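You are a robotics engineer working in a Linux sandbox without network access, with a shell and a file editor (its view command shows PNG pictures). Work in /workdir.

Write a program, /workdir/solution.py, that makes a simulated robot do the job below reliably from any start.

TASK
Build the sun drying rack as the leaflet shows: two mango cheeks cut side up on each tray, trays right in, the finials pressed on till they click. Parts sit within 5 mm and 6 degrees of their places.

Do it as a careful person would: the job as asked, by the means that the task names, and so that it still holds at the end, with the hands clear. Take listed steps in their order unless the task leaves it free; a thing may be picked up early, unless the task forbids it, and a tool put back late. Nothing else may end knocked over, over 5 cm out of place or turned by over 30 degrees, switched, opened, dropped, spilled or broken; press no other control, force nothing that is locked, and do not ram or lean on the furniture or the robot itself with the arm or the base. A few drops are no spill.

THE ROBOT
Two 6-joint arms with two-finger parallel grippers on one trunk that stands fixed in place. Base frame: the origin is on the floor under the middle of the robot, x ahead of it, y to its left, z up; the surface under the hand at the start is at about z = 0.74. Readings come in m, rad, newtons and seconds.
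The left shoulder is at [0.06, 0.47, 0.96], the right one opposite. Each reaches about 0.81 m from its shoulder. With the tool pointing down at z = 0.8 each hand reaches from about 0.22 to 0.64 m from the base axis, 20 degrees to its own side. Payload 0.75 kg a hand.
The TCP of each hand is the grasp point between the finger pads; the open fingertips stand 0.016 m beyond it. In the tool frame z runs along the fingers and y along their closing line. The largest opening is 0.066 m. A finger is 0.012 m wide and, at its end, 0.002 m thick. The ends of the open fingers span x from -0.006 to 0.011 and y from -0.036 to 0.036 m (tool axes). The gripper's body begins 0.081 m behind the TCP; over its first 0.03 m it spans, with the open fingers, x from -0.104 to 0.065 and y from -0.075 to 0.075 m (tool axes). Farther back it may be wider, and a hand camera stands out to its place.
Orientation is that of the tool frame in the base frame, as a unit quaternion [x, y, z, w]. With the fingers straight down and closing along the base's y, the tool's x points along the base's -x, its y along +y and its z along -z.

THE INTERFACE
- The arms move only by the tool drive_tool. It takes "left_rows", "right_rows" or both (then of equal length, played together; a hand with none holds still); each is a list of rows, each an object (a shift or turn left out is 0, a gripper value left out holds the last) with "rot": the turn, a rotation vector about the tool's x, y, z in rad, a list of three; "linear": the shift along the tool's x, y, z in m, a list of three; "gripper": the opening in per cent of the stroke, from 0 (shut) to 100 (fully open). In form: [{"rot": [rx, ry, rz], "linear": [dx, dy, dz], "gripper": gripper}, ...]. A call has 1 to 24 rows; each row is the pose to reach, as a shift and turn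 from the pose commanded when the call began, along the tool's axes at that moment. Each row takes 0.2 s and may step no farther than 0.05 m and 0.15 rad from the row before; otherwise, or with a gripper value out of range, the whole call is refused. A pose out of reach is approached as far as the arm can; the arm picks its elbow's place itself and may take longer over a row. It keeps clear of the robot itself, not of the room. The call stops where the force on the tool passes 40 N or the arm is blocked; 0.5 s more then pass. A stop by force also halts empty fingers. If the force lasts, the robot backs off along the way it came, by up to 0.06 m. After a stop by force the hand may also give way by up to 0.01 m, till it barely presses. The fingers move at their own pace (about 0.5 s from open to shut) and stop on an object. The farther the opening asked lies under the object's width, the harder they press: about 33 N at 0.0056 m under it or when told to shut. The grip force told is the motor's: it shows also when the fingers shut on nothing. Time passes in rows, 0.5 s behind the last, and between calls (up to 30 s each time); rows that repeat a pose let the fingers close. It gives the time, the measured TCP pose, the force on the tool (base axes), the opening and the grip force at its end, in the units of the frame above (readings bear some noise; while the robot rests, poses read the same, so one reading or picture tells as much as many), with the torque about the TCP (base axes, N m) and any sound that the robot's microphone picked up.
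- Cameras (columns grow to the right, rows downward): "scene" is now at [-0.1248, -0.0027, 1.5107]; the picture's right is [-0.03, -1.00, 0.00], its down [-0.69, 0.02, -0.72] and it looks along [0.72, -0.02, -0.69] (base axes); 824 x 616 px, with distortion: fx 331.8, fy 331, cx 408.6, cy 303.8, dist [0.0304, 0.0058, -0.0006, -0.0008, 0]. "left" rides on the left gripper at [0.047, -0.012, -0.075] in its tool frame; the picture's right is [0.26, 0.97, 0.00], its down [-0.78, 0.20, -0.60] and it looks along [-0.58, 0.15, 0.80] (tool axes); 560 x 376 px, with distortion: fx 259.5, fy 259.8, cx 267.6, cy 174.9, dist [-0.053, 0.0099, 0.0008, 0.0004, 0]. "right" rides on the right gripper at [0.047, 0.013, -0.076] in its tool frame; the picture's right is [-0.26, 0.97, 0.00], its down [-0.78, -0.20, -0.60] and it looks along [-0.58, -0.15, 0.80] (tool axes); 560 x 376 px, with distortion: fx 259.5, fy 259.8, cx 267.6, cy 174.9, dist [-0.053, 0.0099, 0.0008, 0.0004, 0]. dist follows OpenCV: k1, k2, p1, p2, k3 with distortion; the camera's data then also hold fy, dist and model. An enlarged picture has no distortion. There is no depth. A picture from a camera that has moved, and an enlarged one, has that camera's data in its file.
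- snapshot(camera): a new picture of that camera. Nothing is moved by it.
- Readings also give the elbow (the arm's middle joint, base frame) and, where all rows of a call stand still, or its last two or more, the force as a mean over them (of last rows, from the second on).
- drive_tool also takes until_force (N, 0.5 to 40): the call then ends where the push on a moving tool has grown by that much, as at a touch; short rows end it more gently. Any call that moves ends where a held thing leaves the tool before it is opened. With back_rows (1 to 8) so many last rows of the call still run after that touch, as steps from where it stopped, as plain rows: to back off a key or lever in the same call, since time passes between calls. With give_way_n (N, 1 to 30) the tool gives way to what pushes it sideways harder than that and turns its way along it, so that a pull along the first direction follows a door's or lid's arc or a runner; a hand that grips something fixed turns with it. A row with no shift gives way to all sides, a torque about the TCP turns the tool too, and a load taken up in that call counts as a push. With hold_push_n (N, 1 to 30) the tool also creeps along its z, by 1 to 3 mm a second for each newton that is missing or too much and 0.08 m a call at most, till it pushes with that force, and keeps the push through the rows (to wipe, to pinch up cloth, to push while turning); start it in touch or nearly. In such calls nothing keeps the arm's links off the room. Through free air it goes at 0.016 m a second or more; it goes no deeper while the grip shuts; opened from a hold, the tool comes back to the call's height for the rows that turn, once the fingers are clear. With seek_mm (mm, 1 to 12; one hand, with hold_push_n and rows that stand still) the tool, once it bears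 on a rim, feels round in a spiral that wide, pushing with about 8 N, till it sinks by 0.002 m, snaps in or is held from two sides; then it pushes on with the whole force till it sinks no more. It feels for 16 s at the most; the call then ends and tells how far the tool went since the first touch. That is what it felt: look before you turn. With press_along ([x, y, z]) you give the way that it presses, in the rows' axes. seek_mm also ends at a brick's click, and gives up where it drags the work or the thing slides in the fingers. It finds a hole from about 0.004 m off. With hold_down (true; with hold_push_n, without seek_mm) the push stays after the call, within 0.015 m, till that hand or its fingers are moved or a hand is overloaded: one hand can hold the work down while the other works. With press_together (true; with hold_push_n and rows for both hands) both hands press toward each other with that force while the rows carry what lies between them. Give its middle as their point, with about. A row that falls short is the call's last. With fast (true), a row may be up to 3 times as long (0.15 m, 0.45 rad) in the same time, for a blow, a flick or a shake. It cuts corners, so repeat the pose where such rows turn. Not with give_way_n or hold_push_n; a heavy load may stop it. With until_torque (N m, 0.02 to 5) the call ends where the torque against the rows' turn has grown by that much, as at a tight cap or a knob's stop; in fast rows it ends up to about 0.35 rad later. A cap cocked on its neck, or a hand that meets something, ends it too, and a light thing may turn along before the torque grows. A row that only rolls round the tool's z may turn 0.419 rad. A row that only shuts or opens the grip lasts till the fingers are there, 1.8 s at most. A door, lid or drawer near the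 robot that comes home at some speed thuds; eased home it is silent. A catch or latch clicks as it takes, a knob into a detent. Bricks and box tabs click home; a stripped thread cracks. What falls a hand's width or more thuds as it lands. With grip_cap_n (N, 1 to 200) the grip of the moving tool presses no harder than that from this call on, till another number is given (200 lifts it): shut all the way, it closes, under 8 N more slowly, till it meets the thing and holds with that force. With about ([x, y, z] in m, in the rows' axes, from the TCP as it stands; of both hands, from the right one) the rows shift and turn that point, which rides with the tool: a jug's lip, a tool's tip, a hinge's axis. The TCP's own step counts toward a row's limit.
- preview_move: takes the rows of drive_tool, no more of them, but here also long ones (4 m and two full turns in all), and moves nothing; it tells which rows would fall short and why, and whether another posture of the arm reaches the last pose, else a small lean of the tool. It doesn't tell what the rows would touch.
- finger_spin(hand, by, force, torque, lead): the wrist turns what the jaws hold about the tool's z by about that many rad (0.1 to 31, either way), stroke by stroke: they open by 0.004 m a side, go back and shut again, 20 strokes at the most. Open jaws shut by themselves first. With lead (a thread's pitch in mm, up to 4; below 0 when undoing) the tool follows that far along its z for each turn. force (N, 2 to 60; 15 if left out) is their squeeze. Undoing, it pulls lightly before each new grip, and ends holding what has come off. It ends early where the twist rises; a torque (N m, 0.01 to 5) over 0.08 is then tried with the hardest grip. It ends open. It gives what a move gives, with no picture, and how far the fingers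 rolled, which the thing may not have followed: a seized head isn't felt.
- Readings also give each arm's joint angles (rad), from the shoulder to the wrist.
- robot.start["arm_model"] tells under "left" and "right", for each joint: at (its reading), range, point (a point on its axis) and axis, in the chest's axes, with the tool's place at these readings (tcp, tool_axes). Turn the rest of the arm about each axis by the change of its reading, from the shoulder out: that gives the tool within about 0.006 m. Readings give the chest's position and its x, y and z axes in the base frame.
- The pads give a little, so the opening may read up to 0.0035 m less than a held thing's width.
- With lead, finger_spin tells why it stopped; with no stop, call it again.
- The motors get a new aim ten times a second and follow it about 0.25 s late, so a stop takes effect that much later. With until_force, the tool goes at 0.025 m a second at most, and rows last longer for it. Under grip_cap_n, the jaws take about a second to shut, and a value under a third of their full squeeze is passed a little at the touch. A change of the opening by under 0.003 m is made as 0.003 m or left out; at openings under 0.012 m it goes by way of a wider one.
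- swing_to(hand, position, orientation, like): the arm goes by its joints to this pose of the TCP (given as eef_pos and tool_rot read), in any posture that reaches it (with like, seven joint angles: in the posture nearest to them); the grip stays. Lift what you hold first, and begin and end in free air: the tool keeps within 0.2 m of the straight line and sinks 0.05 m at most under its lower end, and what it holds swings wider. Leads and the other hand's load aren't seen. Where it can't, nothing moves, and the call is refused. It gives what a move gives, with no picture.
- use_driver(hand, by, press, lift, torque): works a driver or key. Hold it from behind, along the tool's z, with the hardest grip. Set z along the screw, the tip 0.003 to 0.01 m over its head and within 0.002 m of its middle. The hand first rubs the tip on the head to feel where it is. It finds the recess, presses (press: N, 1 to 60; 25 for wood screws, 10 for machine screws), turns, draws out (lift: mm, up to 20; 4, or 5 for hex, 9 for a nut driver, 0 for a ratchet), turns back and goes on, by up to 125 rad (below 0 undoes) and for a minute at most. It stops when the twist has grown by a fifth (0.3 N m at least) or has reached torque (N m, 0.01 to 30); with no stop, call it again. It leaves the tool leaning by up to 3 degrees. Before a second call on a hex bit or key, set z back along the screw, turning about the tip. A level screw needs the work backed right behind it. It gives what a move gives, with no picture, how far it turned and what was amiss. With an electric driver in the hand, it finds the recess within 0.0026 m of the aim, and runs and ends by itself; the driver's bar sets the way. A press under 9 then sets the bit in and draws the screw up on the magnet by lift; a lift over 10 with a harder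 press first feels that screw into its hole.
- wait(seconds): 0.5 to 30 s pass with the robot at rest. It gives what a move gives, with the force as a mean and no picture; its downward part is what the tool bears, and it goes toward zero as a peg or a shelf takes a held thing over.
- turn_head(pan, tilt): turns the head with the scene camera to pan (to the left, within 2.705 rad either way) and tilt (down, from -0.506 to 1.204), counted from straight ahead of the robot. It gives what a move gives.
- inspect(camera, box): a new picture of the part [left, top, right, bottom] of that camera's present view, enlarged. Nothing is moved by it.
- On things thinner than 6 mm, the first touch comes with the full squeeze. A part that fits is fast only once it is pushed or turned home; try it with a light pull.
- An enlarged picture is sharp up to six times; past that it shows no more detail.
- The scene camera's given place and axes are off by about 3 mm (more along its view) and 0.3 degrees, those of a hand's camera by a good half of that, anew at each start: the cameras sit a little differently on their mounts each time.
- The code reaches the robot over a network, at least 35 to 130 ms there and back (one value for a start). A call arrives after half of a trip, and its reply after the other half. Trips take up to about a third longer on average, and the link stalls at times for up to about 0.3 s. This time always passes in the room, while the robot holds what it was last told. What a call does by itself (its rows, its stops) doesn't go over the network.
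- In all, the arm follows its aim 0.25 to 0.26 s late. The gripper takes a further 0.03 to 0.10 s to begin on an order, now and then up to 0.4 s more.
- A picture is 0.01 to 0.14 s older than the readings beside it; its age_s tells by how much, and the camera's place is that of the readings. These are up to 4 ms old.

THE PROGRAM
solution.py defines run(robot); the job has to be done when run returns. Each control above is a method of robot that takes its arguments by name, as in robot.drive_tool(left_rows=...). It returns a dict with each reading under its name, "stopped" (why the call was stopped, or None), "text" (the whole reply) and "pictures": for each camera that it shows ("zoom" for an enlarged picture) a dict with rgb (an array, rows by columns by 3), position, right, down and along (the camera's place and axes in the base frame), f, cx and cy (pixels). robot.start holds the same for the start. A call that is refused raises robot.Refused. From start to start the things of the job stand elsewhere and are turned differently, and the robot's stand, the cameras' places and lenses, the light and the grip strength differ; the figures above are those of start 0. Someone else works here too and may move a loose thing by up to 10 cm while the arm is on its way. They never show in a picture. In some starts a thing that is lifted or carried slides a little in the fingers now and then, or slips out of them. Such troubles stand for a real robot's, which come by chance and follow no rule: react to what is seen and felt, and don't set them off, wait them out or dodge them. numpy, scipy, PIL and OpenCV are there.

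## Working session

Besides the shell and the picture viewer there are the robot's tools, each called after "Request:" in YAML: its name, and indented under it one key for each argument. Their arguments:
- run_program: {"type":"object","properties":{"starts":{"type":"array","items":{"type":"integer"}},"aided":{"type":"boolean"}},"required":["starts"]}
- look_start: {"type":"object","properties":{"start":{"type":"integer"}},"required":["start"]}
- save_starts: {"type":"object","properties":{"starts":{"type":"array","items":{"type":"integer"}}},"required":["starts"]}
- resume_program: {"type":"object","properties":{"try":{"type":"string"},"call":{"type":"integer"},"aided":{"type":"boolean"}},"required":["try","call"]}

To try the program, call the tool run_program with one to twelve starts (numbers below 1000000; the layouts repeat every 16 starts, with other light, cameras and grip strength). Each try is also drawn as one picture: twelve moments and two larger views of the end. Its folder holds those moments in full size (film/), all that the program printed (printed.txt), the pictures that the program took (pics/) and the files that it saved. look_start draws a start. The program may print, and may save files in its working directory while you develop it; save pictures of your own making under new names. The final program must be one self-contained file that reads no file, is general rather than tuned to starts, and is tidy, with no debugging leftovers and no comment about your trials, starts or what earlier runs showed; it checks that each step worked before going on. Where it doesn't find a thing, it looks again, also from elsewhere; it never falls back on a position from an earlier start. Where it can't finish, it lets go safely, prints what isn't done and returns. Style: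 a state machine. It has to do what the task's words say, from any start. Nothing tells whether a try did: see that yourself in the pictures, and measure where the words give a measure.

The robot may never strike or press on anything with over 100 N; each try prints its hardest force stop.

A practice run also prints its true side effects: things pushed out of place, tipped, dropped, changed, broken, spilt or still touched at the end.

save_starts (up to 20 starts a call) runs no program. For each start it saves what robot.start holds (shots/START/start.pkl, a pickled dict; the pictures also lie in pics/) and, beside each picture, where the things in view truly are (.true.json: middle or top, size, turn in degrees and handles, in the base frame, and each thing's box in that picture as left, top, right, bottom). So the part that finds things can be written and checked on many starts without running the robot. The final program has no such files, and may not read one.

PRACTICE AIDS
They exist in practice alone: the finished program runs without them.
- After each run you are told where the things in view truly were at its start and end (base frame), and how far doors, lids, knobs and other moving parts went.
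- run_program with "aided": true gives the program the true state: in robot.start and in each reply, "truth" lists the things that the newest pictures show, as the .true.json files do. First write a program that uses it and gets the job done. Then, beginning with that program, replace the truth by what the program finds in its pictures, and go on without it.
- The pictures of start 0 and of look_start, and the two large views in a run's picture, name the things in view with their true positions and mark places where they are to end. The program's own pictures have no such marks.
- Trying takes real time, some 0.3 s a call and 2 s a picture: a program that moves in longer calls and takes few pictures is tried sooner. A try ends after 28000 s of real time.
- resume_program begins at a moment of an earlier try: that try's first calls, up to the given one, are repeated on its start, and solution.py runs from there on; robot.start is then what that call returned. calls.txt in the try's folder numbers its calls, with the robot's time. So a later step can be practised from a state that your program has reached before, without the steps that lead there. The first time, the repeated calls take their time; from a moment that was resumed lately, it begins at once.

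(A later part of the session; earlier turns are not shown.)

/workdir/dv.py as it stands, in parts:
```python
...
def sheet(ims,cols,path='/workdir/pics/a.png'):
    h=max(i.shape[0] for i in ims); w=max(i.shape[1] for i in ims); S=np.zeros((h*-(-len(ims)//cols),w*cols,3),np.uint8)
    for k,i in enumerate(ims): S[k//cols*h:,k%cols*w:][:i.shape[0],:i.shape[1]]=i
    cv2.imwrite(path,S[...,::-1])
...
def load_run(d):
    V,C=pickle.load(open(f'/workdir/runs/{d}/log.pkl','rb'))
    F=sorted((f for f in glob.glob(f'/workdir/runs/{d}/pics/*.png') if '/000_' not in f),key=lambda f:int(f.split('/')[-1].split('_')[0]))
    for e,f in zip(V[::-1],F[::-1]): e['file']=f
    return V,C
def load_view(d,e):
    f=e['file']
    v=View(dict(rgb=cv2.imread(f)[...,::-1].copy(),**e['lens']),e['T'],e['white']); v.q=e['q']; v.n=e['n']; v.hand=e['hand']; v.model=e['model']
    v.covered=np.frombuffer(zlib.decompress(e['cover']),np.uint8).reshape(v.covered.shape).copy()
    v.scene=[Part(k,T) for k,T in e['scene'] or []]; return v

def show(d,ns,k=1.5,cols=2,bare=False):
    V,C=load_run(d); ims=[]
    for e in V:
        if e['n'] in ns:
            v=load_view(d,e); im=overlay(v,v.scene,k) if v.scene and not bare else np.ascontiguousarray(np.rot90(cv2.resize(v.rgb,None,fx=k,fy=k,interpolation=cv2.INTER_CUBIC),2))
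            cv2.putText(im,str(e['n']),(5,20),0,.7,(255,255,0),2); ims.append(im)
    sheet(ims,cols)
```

```bash
cd /workdir && cat src/e_world.py src/f_skills.py
```

```text
# ---------------------------------------------------------------- what stands where

ON_MAT = np.array([0.01, 0.01, 0, 0, 0, 0.1])
TABLE_Z = MAT_Z - 0.008
# The first looks: target x, y and z, then the sight line's heading, elevation, length and roll.
SURVEY = {
    "left": ((0.42, 0.16, 0.75, -20, 55, 0.30, 0), (0.42, 0.10, 0.75, -45, 55, 0.30, 25),
             (0.43, 0.01, 0.75, -30, 50, 0.30, -35), (0.53, -0.12, 0.81, -55, 33, 0.36, 10),
             (0.55, 0.02, 0.76, -35, 38, 0.30, -10), (0.45, 0.08, 0.75, -70, 45, 0.26, 35),
             (0.50, 0.16, 0.75, 10, 45, 0.27, -30), (0.55, 0.27, 0.75, -10, 48, 0.32, 0),
             (0.45, 0.28, 0.75, 15, 55, 0.27, 40)),
    "right": ((0.42, -0.28, 0.75, 20, 55, 0.30, 0), (0.41, -0.20, 0.75, 45, 55, 0.30, -25),
              (0.42, -0.08, 0.75, 30, 50, 0.30, 35), (0.46, 0.00, 0.75, 55, 45, 0.35, -10),
              (0.56, -0.06, 0.78, 20, 38, 0.33, 10), (0.56, -0.20, 0.85, 5, 35, 0.31, 20),
              (0.56, -0.21, 0.85, 45, 35, 0.31, -20), (0.57, -0.37, 0.75, 5, 48, 0.36, 0),
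              (0.43, -0.37, 0.75, -10, 55, 0.29, -40)),
}
# Departures from a wished view, the mildest first: cost, heading, elevation, distance factor, roll, angle off the tool.
VIEW_CHANGES = sorted((abs(turn) / 20 + abs(rise) / 12 + abs(farther - 1) * 4 + abs(roll) / 40 + abs(off - 44) / 16,
                       turn, rise, farther, roll, off)
                      for turn in (0, 12, -12, 25, -25, 40, -40, 60, -60) for rise in (0, 8, -8, 18, -16)
                      for farther in (1, 0.85, 1.2, 1.5) for roll in (0, 25, -25) for off in (44, 34, 54, 24))


class World:
    """Both arms, the parts as last seen, and the looking and path finding that rest on them."""

    def __init__(self, robot):
        self.robot = robot
        self.left, self.right = Arm(robot, "left"), Arm(robot, "right")
        self.parts = []
        self.base = None

    def other(self, arm):
        return self.left if arm is self.right else self.right

    def all(self, *kinds):
        return [part for part in self.parts if part.kind in kinds]

    # -- keeping clear

    def gap(self, balls, ignore=()):
        """The least distance from the balls to the table, the room, the leaflet and the parts."""
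        (x, y, z), r = balls[:, :3].T, balls[:, 3]
        gaps = [z - TABLE_Z, y + 0.60, np.maximum(x - 0.17, z - 0.90)]
        if self.base:
            behind = (self.base.at[0] + 0.086 + 0.25 * (z - TABLE_Z) - x) * 0.97
            gaps.append(np.maximum(behind, np.abs(y - self.base.at[1]) - 0.25))
        least = (np.min(gaps, 0) - r).min()
        for part in self.parts:
            if part not in ignore:
                least = min(least, part.shape.distance(apply(inv(part.T), balls[:, :3]), r, least))
        return least

    def room(self, arm, q, opening=None, ignore=()):
        """How much room the arm, and what it holds, has at these joint angles."""
        balls, other = arm.balls(q, opening), self.other(arm).balls()[len(FINGER_BALLS) * 2 - 30:]
        if arm.held:
            balls = np.r_[balls, placed(arm.tool(q) @ arm.grip, arm.held.shape.balls)]
        apart = norm(balls[:, None, :3] - other[:, :3], axis=2) - balls[:, 3:] - other[:, 3]
        return min(apart.min() - 0.02, self.gap(balls, (arm.held, *ignore)))

    def passable(self, arm, path, margin, opening):
        """Whether the path keeps the margin; near its ends, what room the ends have will do."""
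        if path is None:
            return False
        spots = np.array([arm.tool(q)[:3, 3] for q in path])
        need = np.full(len(path), margin)
        for end in (0, -1):
            need = np.minimum(need, self.room(arm, path[end], opening) - 0.001 + 0.2 * norm(spots - spots[end], axis=1))
        return all(self.room(arm, path[k], opening) > need[k] for k in np.argsort(np.arange(len(path)) * 0.382 % 1))

    def travel(self, arm, T, opening=None, speed=0.18, margin=0.014):
        """Takes the tool to T, round whatever is in the way. A held part keeps its attitude."""
        widest = arm.opening if opening is None else max(opening, arm.opening)
        arm.bias = np.eye(4)
        start, end = arm.tool(arm.goal), arm.joints_for(T)
        if end is None:
            raise Trouble(f"the {arm.hand} arm can't reach")

        def leg(a, b):
            if arm.held:
                return arm.line(a, b, arm.grip)
            qa, qb = arm.goal if a is start else arm.joints_for(a), arm.joints_for(b)
            if qa is None or qb is None:
                return None
            return list(np.linspace(qa, qb, int(np.abs((qb - qa) * [6, 6, 4, 2, 2, 1]).max() / 0.12) + 2))

        for route in self.routes(arm, start, T):
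            legs = [leg(a, b) for a, b in zip(route, route[1:])]
            if all(legs) and self.passable(arm, sum(legs, []), margin, widest):
                arm.follow(arm.paced(sum(legs, []), speed), opening)
                return
        raise Trouble(f"no clear way for the {arm.hand} arm")

    def routes(self, arm, start, end):
        """Ways from start to end, the shorter first: straight, or by points above or drawn back."""
        yield [start, end]
        home = -rz(rad(30) * -SIDE[arm.hand])[:, 0]
        offsets = [np.array([0, 0, up]) + back * way for up in (0, 0.025, 0.06, 0.12, 0.2) for back in (0, 0.05, 0.11)
                   for way in ([-EX, home] if back else [-EX])]
        found = []
        for a in offsets:
            for b in offsets:
                A, B = shift(*a) @ start, shift(*b) @ end
                found.append((norm(a) + norm(b) + norm(A[:3, 3] - B[:3, 3]), [start, A, B, end]))
        for _, route in sorted(found, key=lambda item: item[0])[1:]:
            yield route
        if not arm.held:
            rest = self.rest_pose(arm)
            for up in (0, 0.04, 0.1):
                yield [start, shift(z=up) @ start, rest, shift(z=up) @ end, end]

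    @staticmethod
    def rest_pose(arm):
        side = SIDE[arm.hand]
        return pose(fingers(-25 * side, 15), (0.34, 0.36 * side, 1.02))

    def rest(self, arm):
        if arm.miss(self.rest_pose(arm)) > 0.03:
            self.travel(arm, self.rest_pose(arm))

    # -- looking

    def picture(self, arm, around=None):
        """A picture from the arm's camera, enlarged to the points around if they are given."""
        camera = arm.tool() @ arm.mount()
        if around is None:
            reply = self.robot.snapshot(camera=arm.hand)
        else:
            lens = View(arm.lens, camera, np.zeros(3))
            uv, size = lens.project(around), np.array([lens.width, lens.height])
            half = size * np.clip((np.ptp(uv, axis=0) / size).max() + 0.06, 0.25, 1) / 2
            middle = np.clip((uv.min(0) + uv.max(0)) / 2, half, size - half)
            reply = self.robot.inspect(camera=arm.hand, box=np.r_[middle - half, middle + half].tolist())
        view = View(next(iter(reply["pictures"].values())), camera, arm.white)
        view.arm, view.q = arm, arm.q
        self.mask_hands(view, arm, arm.tool(), arm.opening)
        return view

    def mask_hands(self, view, arm, tool, opening):
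        other = self.other(arm)
        view.cover_fingers(tool, opening)
        view.cover_fingers(other.tool(), other.opening, 0.0015)
        for *centre, r in other.balls()[2 * len(FINGER_BALLS):]:
            view.cover(centre + 0.8 * r * np.array([(x, y, z) for x in (-1, 1) for y in (-1, 1) for z in (-1, 1)]), 0)

    @staticmethod
    def aimed(arm, target, heading, elevation, distance, roll=0.0, off_axis=42.0):
        """The tool pose that shows the target between the fingers, seen along heading from elevation (degrees)."""
        sight = fingers(heading, 90 - elevation, roll)
        R = sight @ ry(rad(off_axis))
        return pose(R, target - distance * sight[:, 2] - R @ MOUNT[arm.hand][:3, 3])

    def viewpoint(self, arm, points, heading, elevation, distance):
        """A clear tool pose, near the wished sight line, from which most of the points show."""
        target = (points.min(0) + points.max(0)) / 2
        lens = View(arm.lens, np.eye(4), np.zeros(3))
        lens.cover_fingers(inv(MOUNT[arm.hand]), STROKE)
        others = self.other(arm).balls()
        best, least = None, np.inf
        for cost, turn, rise, farther, roll, off_axis in VIEW_CHANGES:
            if cost >= least:
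                break
            T = self.aimed(arm, target, heading + turn, elevation + rise, distance * farther, roll, off_axis)
            q = arm.joints_for(T)
            if q is None or q[2] < 0.55 or q[4] < 0.25:
                continue
            lens.T = T @ arm.mount()
            shown, eye = lens.sees(points, 12), lens.T[:3, 3]
            if cost + 12 * (1 - shown.mean()) >= least or self.room(arm, q, STROKE) < 0.016:
                continue
            way = points - eye
            along = np.clip((others[:, :3] - eye) @ way.T / (way * way).sum(1), 0, 0.97)
            shown &= (norm(eye + along[..., None] * way - others[:, None, :3], axis=2) > others[:, 3:]).all(0)
            for part in self.parts:
                back = inv(part.T)
                shown &= ~part.shape.hides(apply(back, points - 0.05 * way), apply(back, eye))
            if cost + 12 * (1 - shown.mean()) < least:
                best, least = T, cost + 12 * (1 - shown.mean())
        if best is None:
            raise Trouble(f"the {arm.hand} hand finds no place to look from")
        return best

    def look_at(self, arm, points, heading, elevation, distance):
        """Brings the camera to the points; heading is counted from the rack's own front to back."""
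        heading += np.degrees(yaw_of(self.base.T))
        self.travel(arm, self.viewpoint(arm, points, heading, elevation, distance), STROKE)

    def locate(self, views, free=None, reach=5):
        """Fits the views to the scene, and the free parts to the views; the last view corrects its arm."""
        shares = fit(views, self.parts, free or {}, reach=reach)
        for view in views:
            view.arm.learn(view)
        arm = views[-1].arm
        arm.calibrate()
        arm.bias = views[-1].T @ inv(arm.camera_by(arm.errors, arm.q))
        return shares

    def look_round(self):
        views = []
        for arm in (self.left, self.right):
            self.travel(arm, self.rest_pose(arm), STROKE)
        for arm in (self.left, self.right):
            own = []
            for look in SURVEY[arm.hand]:
                self.travel(arm, self.aimed(arm, np.array(look[:3]), *look[3:]))
                own.append(self.picture(arm))
            self.rest(arm)
            arm.white = np.median([view.white for view in own], 0)
            for view in own:
                view.white = arm.white
            views += own
        return views

    def survey(self):
        """Looks over the mat with both hands, calibrates the arms and finds every part."""
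        views = self.look_round()
        self.parts = []
        self.adjust_on_spots(views)
        self.find_large_parts(views)
        for reach in (6, 4, 3):
            sway = np.concatenate([np.kron([view.arm is self.left, view.arm is self.right],
                                           view.arm.sway(view.q) * ERROR_SPREAD) for view in views])
            shares = fit(views, self.parts, {part: ON_MAT for part in self.parts}, (0.0005, 0.002), reach,
                         shared=sway @ sway.T)
            self.recalibrate(views)
        self.parts = [part for part in self.parts if shares[part][1] > 0.3]

    def recalibrate(self, views):
        for arm in (self.left, self.right):
            arm.sightings = []
        for view in views:
            view.arm.learn(view)
        for arm in (self.left, self.right):
            arm.calibrate()
        for view in views:
            view.T = view.arm.camera_by(view.arm.errors, view.q)

    def adjust_on_spots(self, views):
        """Solves for the arms' errors and the places of the finials and cheeks together, view by view."""
        arms, marks, seen = (self.left, self.right), [], []

        def misses(x):
            errors, places = dict(zip(arms, x[:24].reshape(2, 12))), x[24:].reshape(-1, 2)
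            out = [x[:24] / np.tile(ERROR_SPREAD, 2) / 2]
            for view, which, uv in seen:
                points = np.c_[places[which], [marks[k][1][2] for k in which]]
                out.append((view.pixels(apply(inv(view.arm.camera_by(errors[view.arm], view.q)), points)) - uv).ravel())
            return np.concatenate(out)

        for view in views:
            view.T = view.arm.camera_by(view.arm.errors, view.q)
            found = spots(view)
            if not found:
                continue
            which = self.match(found, marks, 0.05)
            for k, spot in enumerate(found):
                if which[k] is None:
                    which[k] = len(marks)
                    marks.append(spot)
            seen.append((view, which, view.project([place for _, place, _ in found])))
            x = np.concatenate([arm.errors for arm in arms] + [place[:2] for _, place, _ in marks])
            x = least_squares(misses, x, loss="cauchy", f_scale=2, x_scale=0.01, max_nfev=25).x
            for arm, errors in zip(arms, x[:24].reshape(2, 12)):
                arm.errors = errors
            for mark, place in zip(marks, x[24:].reshape(-1, 2)):
                mark[1][:2] = place
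        for view in views:
            view.T = view.arm.camera_by(view.arm.errors, view.q)
        for kind, place, yaw in (spot for view in views for spot in spots(view)):
            if all(norm(part.at[:2] - place[:2]) > 0.018 for part in self.parts):
                self.parts.append(Part(kind, planar(*place[:2], MAT_Z, yaw)))

    @staticmethod
    def match(found, marks, reach):
        """For each spot the index of its mark, or None, under the common shift that explains most of them."""
        if not marks:
            return [None] * len(found)
        apart = np.array([[mark[1] - spot[1] + (mark[0] != spot[0]) for mark in marks] for spot in found])
        shifts = [np.zeros(3)] + [d for d in apart.reshape(-1, 3) if norm(d) < reach]
        best = min(shifts, key=lambda d: np.minimum(norm(apart - d, axis=2).min(1), 0.018).sum() + 0.25 * norm(d))
        return [int(d.argmin()) if d.min() < 0.018 else None for d in norm(apart - best, axis=2)]

    def find_large_parts(self, views):
        for kind, count in (("ladder", 2), ("base", 1), ("roof", 1), ("tray", 3)):
            for T in search(views, kind, count + 2):
                if len(self.all(kind)) < count:
                    turns = (0, np.pi) if kind == "ladder" else (0,)
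                    self.confirm(views, [Part(kind, T @ planar(0, 0, 0, turn)) for turn in turns])
        if not self.all("base"):
            raise Trouble("the base was not found")
        self.base = self.all("base")[0]
        self.confirm(views, [Part("mat", self.base.T)])
        for ladder in self.all("ladder"):
            self.parts.append(Part("holder", shift(z=MAT_Z - ladder.at[2]) @ ladder.T))

    def confirm(self, views, guesses):
        """Fits each guess to the pictures and keeps the best one if its edges are really there."""
        scores = []
        for part in guesses:
            near = sorted(views, key=lambda view: -view.sees(apply(part.T, part.shape.points)).mean())[:6]
            count, share = fit(near, self.parts + [part], {part: ON_MAT}, (0.0002, 0.0005), 9, [part])[part]
            scores.append(share * (count > 40))
        if max(scores) > 0.35:
            self.parts.append(guesses[int(np.argmax(scores))])


# ---------------------------------------------------------------- handling parts

IN_HAND = np.array([0.003, 0.003, 0.003, 0.04, 0.04, 0.04])
STEADY = np.array([0.0007, 0.0007, 0.0007, 0.006, 0.006, 0.006])
FULL_FORCE = 200


class Grasp:
    """A tool pose in a part's frame: point (mm) lies depth (mm) behind the fingertips, on a part width (mm) wide."""

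    def __init__(self, point, R, depth, width, cost=0.0, slack=14):
        self.T = pose(R, np.array(point) / 1000) @ shift(-0.002, 0, depth / 1000 - 0.016)
        self.width, self.cost = width / 1000, cost
        self.opening = min(STROKE, (width + slack) / 1000)


def corners(part, T=None):
    low, high = part.shape.low.min(0), part.shape.high.max(0)
    return apply(part.T if T is None else T, [np.where([i & 1, i & 2, i & 4], high, low) for i in range(8)])


def strain(q):
    """A cost for postures that are nearly stretched or have a nearly straight wrist."""
    return max(0, 0.8 - q[2]) * 6 + max(0, 0.3 - q[4]) * 6


class Hands(World):
    """Picking up, carrying, watching and putting down."""

    def reach_cost(self, arm, part, T, grasp, ups=(0, 0.025), margin=0.003):
        """What it costs to hold the part by the grasp at T and above it; infinite if that can't be done."""
        qs = [arm.joints_for(shift(z=up) @ T @ grasp.T) for up in ups]
        if any(q is None for q in qs):
            return np.inf
        balls = arm.balls(qs[0], grasp.opening)
        body = balls[2 * len(FINGER_BALLS):]
        gap = min(self.gap(body, (part,)), part.shape.distance(apply(inv(T), body[:, :3]), body[:, 3], 1),
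                  self.gap(balls, (part, *self.all("mat"))) + 0.002)
        return max(strain(q) for q in qs) + max(0, 0.012 - gap) * 100 if gap > margin else np.inf

    def choose(self, arm, part, grasps, places):
        """The cheapest grasp that serves both where the part is and at one of the places: (cost, grasp, place)."""
        best = (np.inf, None, None)
        for grasp in sorted(grasps, key=lambda g: g.cost):
            cost = grasp.cost + self.reach_cost(arm, part, part.T, grasp) if grasp.cost < best[0] else np.inf
            for place in places if cost < best[0] else ():
                total = cost + self.reach_cost(arm, part, place, grasp)
                if total < best[0] and arm.line(shift(z=0.025) @ part.T @ grasp.T, shift(z=0.025) @ place @ grasp.T):
                    best = (total, grasp, place)
        return best

    def approach(self, arm, part, grasp):
        """The pose that the fingers come from: back along the tool and above the grasp, if there is room."""
        T = part.T @ grasp.T
        for up, back in ((0.016, 0.026), (0.03, 0.01), (0.006, 0.035), (0.035, 0)):
            near = shift(z=up) @ T @ shift(z=-back)
            path = arm.line(near, T)
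            if path and min(self.room(arm, q, grasp.opening, (part, *self.all("mat"))) for q in path) > 0:
                return near
        raise Trouble(f"no room to reach the {part.kind}")

    def pick(self, arm, part, grasp, force=FULL_FORCE):
        """Closes the fingers on the part, after one more look from close by."""
        self.travel(arm, self.approach(arm, part, grasp), grasp.opening)
        before = part.T
        count, share = self.locate([self.picture(arm)], {part: np.array([0.003, 0.003, 0, 0, 0, 0.03])})[part]
        log("pick", part.kind, count, round(share, 2), mm(inv(before) @ part.T))
        T = part.T @ grasp.T
        arm.slide(between(T, arm.tool(arm.goal), 0.3), 0.05)
        arm.settle(between(T, arm.tool(arm.goal), 1), 0.002, tries=1)
        arm.slide(T, 0.03)
        arm.settle(T, 0.002, tries=2)
        log("  at grasp", mm(inv(T) @ arm.tool()))
        arm.set_fingers(0, force)
        log("  closed", arm.opening, arm.reply[arm.hand + "_gripper_force"], mm(inv(T) @ arm.tool()))
        if abs(arm.opening + 0.0015 - grasp.width) > 0.004:
            arm.set_fingers(grasp.opening)
            raise Trouble(f"the fingers missed the {part.kind}")
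        self.take(arm, part, grasp)

    @staticmethod
    def take(arm, part, grasp):
        """Notes how the part lies in the closed fingers: they centre it and turn it along their pads."""
        step = untwist(inv(arm.tool()) @ part.T @ grasp.T) * [1, 0, 1, 0.5, 1, 0.5]
        arm.held, arm.grip, arm.width = part, twist(step) @ inv(grasp.T), arm.opening
        arm.carry_along()

    @staticmethod
    def move_held(arm, T, speed=0.05, **options):
        """Moves the held part straight to T."""
        arm.slide(T @ inv(arm.grip), speed, **options)
        if arm.opening < arm.width - 0.003:
            kind, arm.held = arm.held.kind, None
            raise Trouble(f"the {kind} slipped out of the fingers")

    def lift(self, arm, height):
        self.move_held(arm, shift(z=height) @ arm.tool(arm.goal) @ arm.grip)

    def release(self, arm, opening, up=0.02, back=0.025):
        """Opens the fingers and draws them off the part."""
        arm.set_fingers(opening)
        arm.held = None
        arm.slide(shift(z=up) @ arm.tool() @ shift(z=-back), 0.05)

    def watch(self, arm, points, sights=(), spread=IN_HAND):
        """Measures with the other hand's camera how the held part lies, from each of the sights or from where it is."""
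        part, eye, views = arm.held, self.other(arm), []
        for sight in sights or [None]:
            if sight:
                self.look_at(eye, points, *sight)
            views.append(self.picture(eye, points))
        before = part.T
        for reach in (14, 5) if spread is IN_HAND else (5,):
            count, share = self.locate(views, {part: spread}, reach)[part]
        log("  watch", count, round(share, 2), "moved", mm(inv(before) @ part.T))
        arm.grip = inv(arm.tool()) @ part.T
        return share


def ladder_grasps(by_pin):
    if by_pin:
        return [Grasp((-46, 0, 175), fingers(yaw, lean), 7, 7.4, abs(lean - 40) / 40 + abs(yaw - 20) / 60)
                for yaw in range(0, 61, 10) for lean in range(30, 76, 5)]
    return [Grasp((0, 0, 154), fingers(0, lean, spin), 11, 14, abs(lean) / 60)
            for lean in range(-60, 61, 6) for spin in (0, 180)]
```

```bash
cd /workdir && cat src/z_dev.py src/x3.py dv.py
```

```text
# ---- development only
import pickle, time, zlib, base64, io, traceback
LOG, VIEWS, T0 = open("log.txt", "w"), [], time.time()
np.set_printoptions(precision=3, suppress=True, linewidth=200)
def log(*a):
    print(*a, file=LOG, flush=True)
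def mm(T):
    v = untwist(T); return f"[{' '.join(f'{x*1e3:.1f}' for x in v[:3])} | {' '.join(f'{x:.1f}' for x in np.degrees(v[3:]))}]"
class Tap:
    def __init__(s, robot, first=0):
        s.robot, s.start, s.n, s.calls = robot, robot.start, first, []
    def __getattr__(s, name):
        def call(**kw):
            r = getattr(s.robot, name)(**kw); s.n += 1
            s.calls.append((s.n, name, kw, {k: v for k, v in r.items() if k != "pictures"}))
            extra = [x for x in r["text"].split("\n") if not x.startswith(("left_", "right_", "chest", "head", "t:")) and "joints allow" not in x]
            if extra and name == "drive_tool": log("   #", s.n, r.get("t"), extra)
            return r
        return call
_picture = World.picture
def picture(self, arm, around=None):
    v = _picture(self, arm, around); v.n = self.robot.n; v.model = v.T; v.scene = None; VIEWS.append(v); return v
World.picture = picture
_fit = fit
def fit(views, scene, free, *a, **k):
    r = _fit(views, scene, free, *a, **k)
    for v in views: v.scene = [(p.kind, p.T.copy()) for p in scene]
    return r
def dump(tap):
    out = [dict(n=v.n, hand=v.arm.hand, q=v.q, T=v.T, model=v.model, white=v.white, scene=v.scene, cover=zlib.compress(v.covered.tobytes()),
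                lens=dict(f=v.focal[0], fy=v.focal[1], cx=v.centre[0] + .5, cy=v.centre[1] + .5, dist=v.distortion)) for v in VIEWS]
    pickle.dump((out, tap.calls), open("log.pkl", "wb"))

def checkpoint(w, name):
    robots = [(o, o.robot) for o in (w, w.left, w.right)]
    tap = w.robot
    for o, _ in robots: o.robot = None
    class P(pickle.Pickler):
        def persistent_id(s, o):
            if isinstance(o, Shape): return ("shape", [k for k in SHAPES if SHAPES[k] is o][0])
            if isinstance(o, type) and o.__name__ in globals() and globals()[o.__name__] is o: return ("class", o.__name__)
    b = io.BytesIO(); P(b).dump(w)
    for o, r in robots: o.robot = r
    open(f"ck_{tap.n:04d}_{name}.pkl", "wb").write(b.getvalue()); log("== checkpoint", tap.n, name, "t", w.right.reply["t"], round(time.time() - T0))
def restore(robot, data, n):
    class U(pickle.Unpickler):
        def persistent_load(s, k): return SHAPES[k[1]] if k[0] == "shape" else globals()[k[1]]
    w = U(io.BytesIO(zlib.decompress(base64.b64decode(data)))).load(); tap = Tap(robot, n)
    for o in (w, w.left, w.right): o.robot = tap
    return w
RESUME = None
def run(robot):
    w = restore(robot, *RESUME) if RESUME else Hands(Tap(robot)); tap = w.robot
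    try:
        if not RESUME:
            w.survey(); checkpoint(w, "survey")
        a = w.right
        lad = max(w.all("ladder"), key=lambda p: p.at[1]); goal = w.base.T @ shift(0, .065, .006)
        cost, g, _ = w.choose(a, lad, ladder_grasps(True), [goal]); log(cost, mm(g.T), a.joints_for(goal @ g.T))
        w.pick(a, lad, g); w.lift(a, .028)
        w.travel(a, shift(z=.024) @ goal @ inv(a.grip), speed=.1)
        pts = np.r_[corners(lad), corners(w.base)[4:]]
        w.watch(a, pts, [(-20, 20, .27), (-75, 20, .27)])
        log("grip", mm(g.T @ a.grip))
        for k in range(3):
            H = shift(z=.020) @ goal
            w.move_held(a, H); a.settle(H @ inv(a.grip), .0008, a.grip); log("hover", mm(inv(goal) @ lad.T))
            w.watch(a, pts, spread=STEADY); log("  seen", mm(inv(goal) @ lad.T))
            if a.miss(H @ inv(a.grip), a.grip) < .0012: break
        checkpoint(w, "hover")
        for z in (.013, .006, -.003):
            w.move_held(a, shift(z=z) @ goal, .02, free=False); log("down", z, mm(inv(goal) @ lad.T), a.reply["right_wrist_force"])
            w.watch(a, pts); log("  seen", mm(inv(goal) @ lad.T))
        w.release(a, .025)
        w.locate([w.picture(w.left, pts)], {lad: IN_HAND}); log("end", mm(inv(goal) @ lad.T))
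    except Exception:
        traceback.print_exc(); log(traceback.format_exc())
    dump(tap)
import pickle,json,sys,time,glob
for f in ('a_geom','b_parts','c_vision','d_arm','e_world','f_skills'): exec(open(f'/workdir/src/{f}.py').read())
np.set_printoptions(precision=3,suppress=True,linewidth=170)
log=print
def mm(T):
    v=untwist(T); return np.r_[v[:3]*1e3,np.degrees(v[3:])].round(1)
def campose(p):
    U,_,V=np.linalg.svd(np.c_[p['right'],p['down'],p['along']]); return pose(U@V,p['position'])
def overlay(v,scene,k=2,rot=True,used=None):
    im=cv2.resize(v.rgb,None,fx=k,fy=k,interpolation=cv2.INTER_CUBIC)
    e=Edges(v,used or scene,scene,2)
    hit=(e.merit*(np.abs(e.offsets)<1)).max(1)
    for (a,b),h,c in zip((e.uv+.5)*k-.5,hit,e.crease): cv2.circle(im,(int(a*16),int(b*16)),14,(80,120,255) if c else (0,255,255) if h>.15 else (255,0,255),-1,cv2.LINE_AA,4)
    return np.ascontiguousarray(np.rot90(im,2)) if rot else im
def sheet(ims,cols,path='/workdir/pics/a.png'):
    h=max(i.shape[0] for i in ims); w=max(i.shape[1] for i in ims); S=np.zeros((h*-(-len(ims)//cols),w*cols,3),np.uint8)
    for k,i in enumerate(ims): S[k//cols*h:,k%cols*w:][:i.shape[0],:i.shape[1]]=i
    cv2.imwrite(path,S[...,::-1])
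def true_scene(st):
    th=json.load(open(f'/workdir/shots/{st%16}/pics/000_scene.true.json'))['things']
    a=sorted([t['centre'] for t in th if t['name']=='ladder side'],key=lambda c:-c[1])[0]
    b=(a[0]-.005,a[1]+.140); sc=[Part('base',planar(*b,MAT_Z)),Part('mat',planar(*b,MAT_Z))]
    for y in(.005,-.060): sc+=[Part('ladder',planar(a[0],a[1]+y,.75)),Part('holder',planar(a[0],a[1]+y,MAT_Z))]
    for t in th:
        n=t['name'].split()[-1]
        if n!='side': sc.append(Part(n,planar(*t['centre'][:2],MAT_Z,rad(t['yaw']+90))))
    return sc

import zlib,os
def load_run(d):
    V,C=pickle.load(open(f'/workdir/runs/{d}/log.pkl','rb'))
    F=sorted((f for f in glob.glob(f'/workdir/runs/{d}/pics/*.png') if '/000_' not in f),key=lambda f:int(f.split('/')[-1].split('_')[0]))
    for e,f in zip(V[::-1],F[::-1]): e['file']=f
    return V,C
def load_view(d,e):
    f=e['file']
    v=View(dict(rgb=cv2.imread(f)[...,::-1].copy(),**e['lens']),e['T'],e['white']); v.q=e['q']; v.n=e['n']; v.hand=e['hand']; v.model=e['model']
    v.covered=np.frombuffer(zlib.decompress(e['cover']),np.uint8).reshape(v.covered.shape).copy()
    v.scene=[Part(k,T) for k,T in e['scene'] or []]; return v

def show(d,ns,k=1.5,cols=2,bare=False):
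    V,C=load_run(d); ims=[]
    for e in V:
        if e['n'] in ns:
            v=load_view(d,e); im=overlay(v,v.scene,k) if v.scene and not bare else np.ascontiguousarray(np.rot90(cv2.resize(v.rgb,None,fx=k,fy=k,interpolation=cv2.INTER_CUBIC),2))
            cv2.putText(im,str(e['n']),(5,20),0,.7,(255,255,0),2); ims.append(im)
    sheet(ims,cols)
```

Request:
run_program:
  starts: [12]

```text
start 12: the program ran to its end; ended at 117 s after 69 calls; force stops 0; side effects: none; picture: runs/008_start12/film.png
truly, at the start (base frame, m): ladder side middle [0.575, -0.157, 0.842], turned -90.0 degrees; ladder side middle [0.575, -0.222, 0.842], turned -90.0 degrees; cane tray middle [0.573, 0.168, 0.757], turned -90.0 degrees; mango cheek middle [0.419, -0.067, 0.759], turned -78.0 degrees; mango cheek middle [0.438, -0.16, 0.759], turned -63.0 degrees; cane tray middle [0.573, 0.333, 0.757], turned -90.0 degrees; mango cheek middle [0.372, -0.287, 0.759], turned 5.0 degrees; mango cheek middle [0.447, -0.287, 0.759], turned 0.0 degrees; cane tray middle [0.411, 0.333, 0.757], turned -90.0 degrees; mango cheek middle [0.372, -0.392, 0.759], turned 10.0 degrees; mango cheek middle [0.447, -0.392, 0.759], turned 5.0 degrees; net roof middle [0.575, -0.359, 0.763], turned -90.0 degrees; red finial middle [0.375, 0.208, 0.758], turned -90.0 degrees; red finial middle [0.455, 0.237, 0.758], turned -58.0 degrees; red finial middle [0.381, 0.083, 0.758], turned 162.0 degrees; red finial middle [0.462, 0.123, 0.758], turned 39.0 degrees
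truly, at the end (base frame, m): ladder side middle [0.571, 0.043, 0.85], turned -90.0 degrees; ladder side middle [0.575, -0.222, 0.842], turned -90.0 degrees; cane tray middle [0.573, 0.168, 0.757], turned -90.0 degrees; mango cheek middle [0.419, -0.067, 0.759], turned -79.0 degrees; mango cheek middle [0.438, -0.16, 0.759], turned -63.0 degrees; cane tray middle [0.573, 0.333, 0.757], turned -90.0 degrees; mango cheek middle [0.372, -0.287, 0.759], turned 5.0 degrees; mango cheek middle [0.447, -0.287, 0.759], turned 0.0 degrees; cane tray middle [0.411, 0.333, 0.757], turned -90.0 degrees; mango cheek middle [0.372, -0.392, 0.759], turned 10.0 degrees; mango cheek middle [0.447, -0.392, 0.759], turned 5.0 degrees; net roof middle [0.575, -0.359, 0.763], turned -90.0 degrees; red finial middle [0.375, 0.208, 0.758], turned -90.0 degrees; red finial middle [0.455, 0.237, 0.758], turned -58.0 degrees; red finial middle [0.381, 0.083, 0.758], turned 161.0 degrees; red finial middle [0.462, 0.123, 0.758], turned 39.0 degrees
```

```bash
cd /workdir && cat runs/008_start12/log.txt; ls runs/008_start12 runs/008_start12/pics | head -80
```

```text
== checkpoint 41 survey t 64.3 64
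0.25 [-51.3 -1.9 182.3 | -22.6 128.4 10.6] [ 0.967  0.86   0.867 -0.69   0.783  1.007]
pick ladder 117 0.81 [-1.0 -0.1 -0.0 | -0.0 0.0 0.1]
  at grasp [0.3 -0.0 0.3 | -0.2 0.1 -0.1]
  closed 0.007 24.7 [-0.2 -0.6 0.9 | -0.2 -0.1 -0.0]
  watch 633 0.81 moved [1.2 1.2 -0.9 | 0.6 -0.0 -1.4]
grip [0.3 0.6 -0.6 | 0.5 0.0 -1.5]
hover [1.0 -1.0 19.8 | -0.2 -0.2 -0.1]
  watch 333 0.8 moved [-0.1 -0.1 0.2 | -0.2 -0.1 0.1]
  seen [0.8 -1.1 20.0 | -0.4 -0.3 -0.0]
hover [-0.2 0.7 20.1 | 0.2 0.0 0.1]
  watch 336 0.8 moved [-0.3 -0.4 -0.4 | -0.2 0.0 -0.0]
  seen [-0.5 0.4 19.7 | 0.0 0.0 0.1]
== checkpoint 60 hover t 108.7 101
down 0.013 [-0.6 -0.0 13.7 | 0.0 0.1 -0.0] [0.5, 0.4, 1.3]
  watch 336 0.81 moved [-0.1 0.3 -0.8 | 0.1 0.1 -0.0]
  seen [-0.7 0.3 12.9 | 0.1 0.2 -0.0]
down 0.006 [-0.5 0.4 5.7 | 0.1 0.2 -0.1] [1.5, 3.5, 3.7]
  watch 333 0.83 moved [0.4 -0.1 0.5 | 0.0 -0.1 -0.1]
  seen [-0.1 0.3 6.3 | 0.1 0.1 -0.3]
down -0.003 [2.4 3.0 4.4 | 0.2 -0.7 0.3] [2.9, 8.7, 9.2]
  watch 333 0.82 moved [-2.0 -3.2 -1.4 | -0.9 0.7 -0.7]
  seen [0.4 -0.1 2.9 | -0.7 -0.1 -0.4]
end [0.2 -0.0 2.9 | -0.3 0.0 -0.4]
runs/008_start12:
calls.txt
ck_0041_survey.pkl
ck_0060_hover.pkl
film
film.png
log.pkl
log.txt
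pics
printed.txt
solution.py

runs/008_start12/pics:
000_left.json
000_left.png
000_right.json
000_right.png
000_scene.json
000_scene.png
005_left.json
005_left.png
007_left.json
007_left.png
010_left.json
010_left.png
013_left.json
013_left.png
015_left.json
015_left.png
018_left.json
018_left.png
022_left.json
022_left.png
024_left.json
024_left.png
027_left.json
027_left.png
030_right.json
030_right.png
033_right.json
033_right.png
035_right.json
035_right.png
038_right.json
038_right.png
040_right.json
040_right.png
042_right.json
042_right.png
045_right.json
045_right.png
047_right.json
047_right.png
050_right.json
050_right.png
054_right.json
054_right.png
063_zoom.json
063_zoom.png
065_zoom.json
065_zoom.png
071_zoom.json
071_zoom.png
074_zoom.json
074_zoom.png
077_zoom.json
077_zoom.png
079_zoom.json
079_zoom.png
081_zoom.json
081_zoom.png
085_zoom.json
085_zoom.png
```

View /workdir/runs/008_start12/film.png

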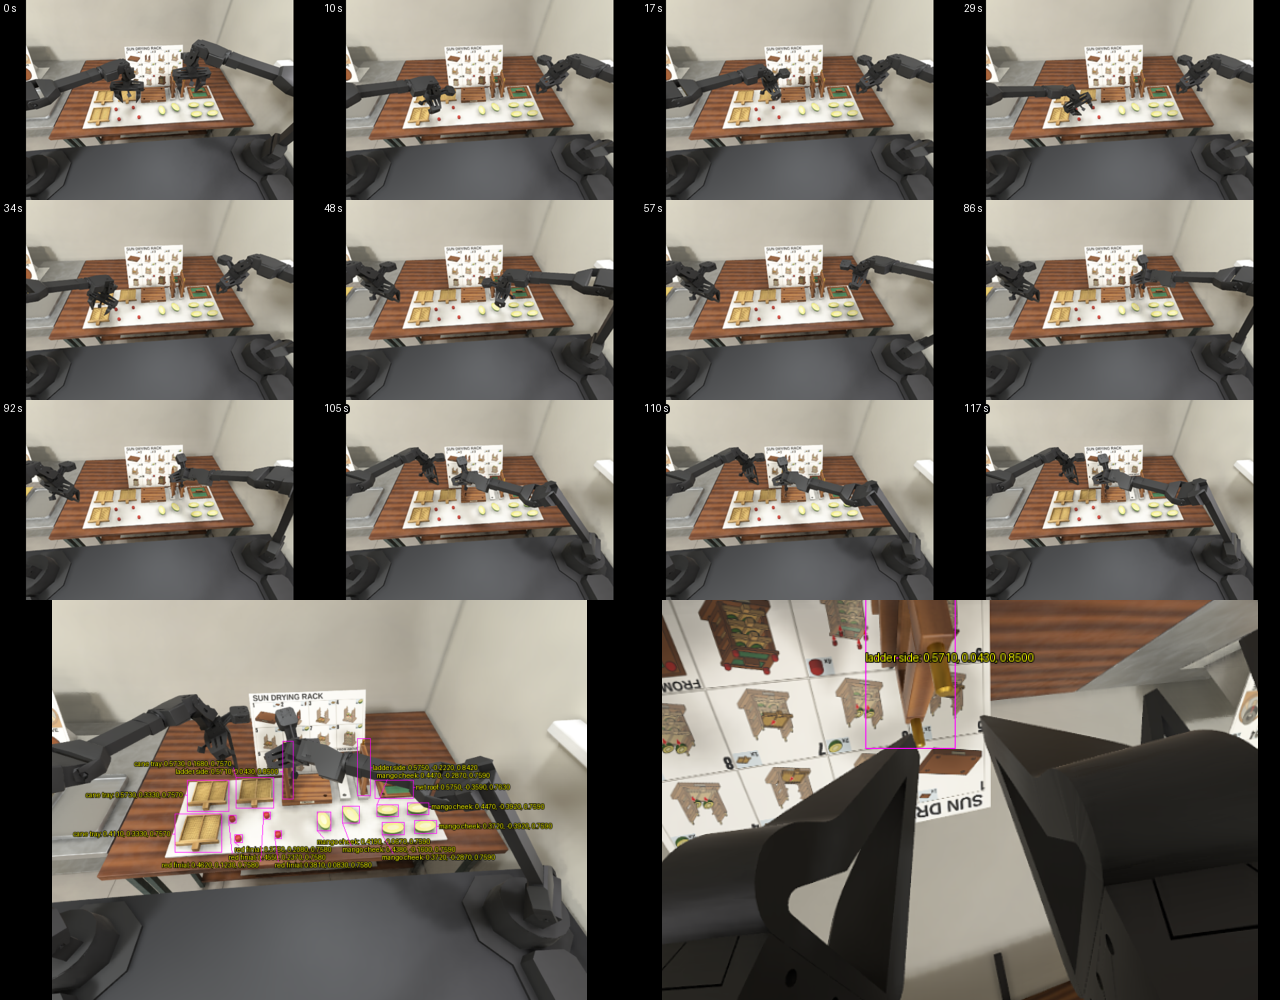

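```bash
cd /workdir && cat runs/008_start12/calls.txt | tail -30; python3 -c "
from dv import *
V,C=load_run('008_start12'); print([(e['n'],e['hand']) for e in V])
show('008_start12',[V[-1]['n'],V[-7]['n'],V[-8]['n'],V[-9]['n']],k=1,cols=2)
"
```

```text
40 62.0 s snapshot
41 64.3 s drive_tool
42 86.4 s drive_tool
43 86.5 s snapshot
44 88.1 s drive_tool
45 89.4 s drive_tool
46 90.4 s drive_tool
47 91.9 s drive_tool
48 95.5 s drive_tool
49 98.8 s drive_tool
50 98.8 s inspect
51 103.0 s drive_tool
52 103.1 s inspect
53 104.6 s drive_tool
54 105.3 s drive_tool
55 106.1 s drive_tool
56 106.8 s drive_tool
57 106.9 s inspect
58 107.9 s drive_tool
59 108.7 s drive_tool
60 108.7 s inspect
61 110.1 s drive_tool
62 110.2 s inspect
63 111.7 s drive_tool
64 111.7 s inspect
65 113.5 s drive_tool
66 113.5 s inspect
67 114.6 s drive_tool
68 116.6 s drive_tool
69 116.6 s inspect
[(4, 'left'), (6, 'left'), (8, 'left'), (10, 'left'), (12, 'left'), (14, 'left'), (17, 'left'), (19, 'left'), (21, 'left'), (24, 'right'), (26, 'right'), (28, 'right'), (30, 'right'), (32, 'right'), (34, 'right'), (36, 'right'), (38, 'right'), (40, 'right'), (43, 'right'), (50, 'left'), (52, 'left'), (57, 'left'), (60, 'left'), (62, 'left'), (64, 'left'), (66, 'left'), (69, 'left')]
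```

View /workdir/pics/a.png

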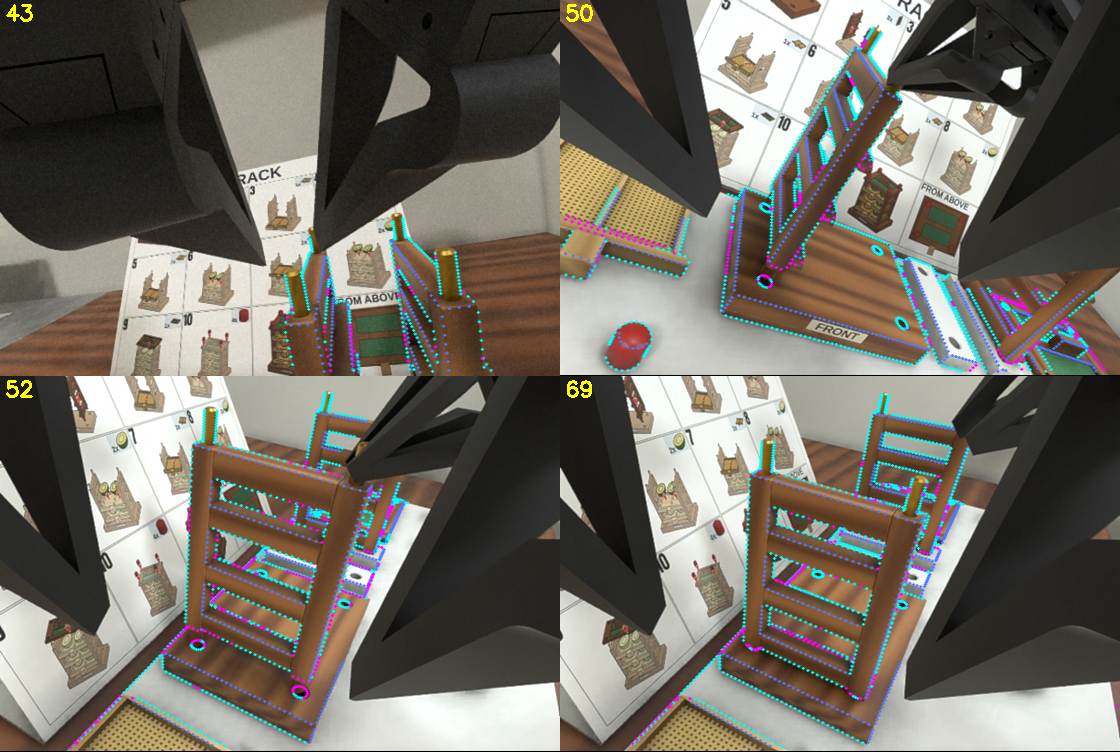

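```bash
cd /workdir && python3 -c "
from dv import *
V,C=load_run('008_start12')
ims=[]
for n in (57,69):
    e=[e for e in V if e['n']==n][0]; v=load_view('008_start12',e); im=np.rot90(v.rgb,2)[220:376,140:380]
    ims.append(cv2.resize((255*(im/255.)**.7).astype(np.uint8),None,fx=4,fy=4,interpolation=cv2.INTER_CUBIC))
sheet(ims,1)
"
```

```text
(no output)
```

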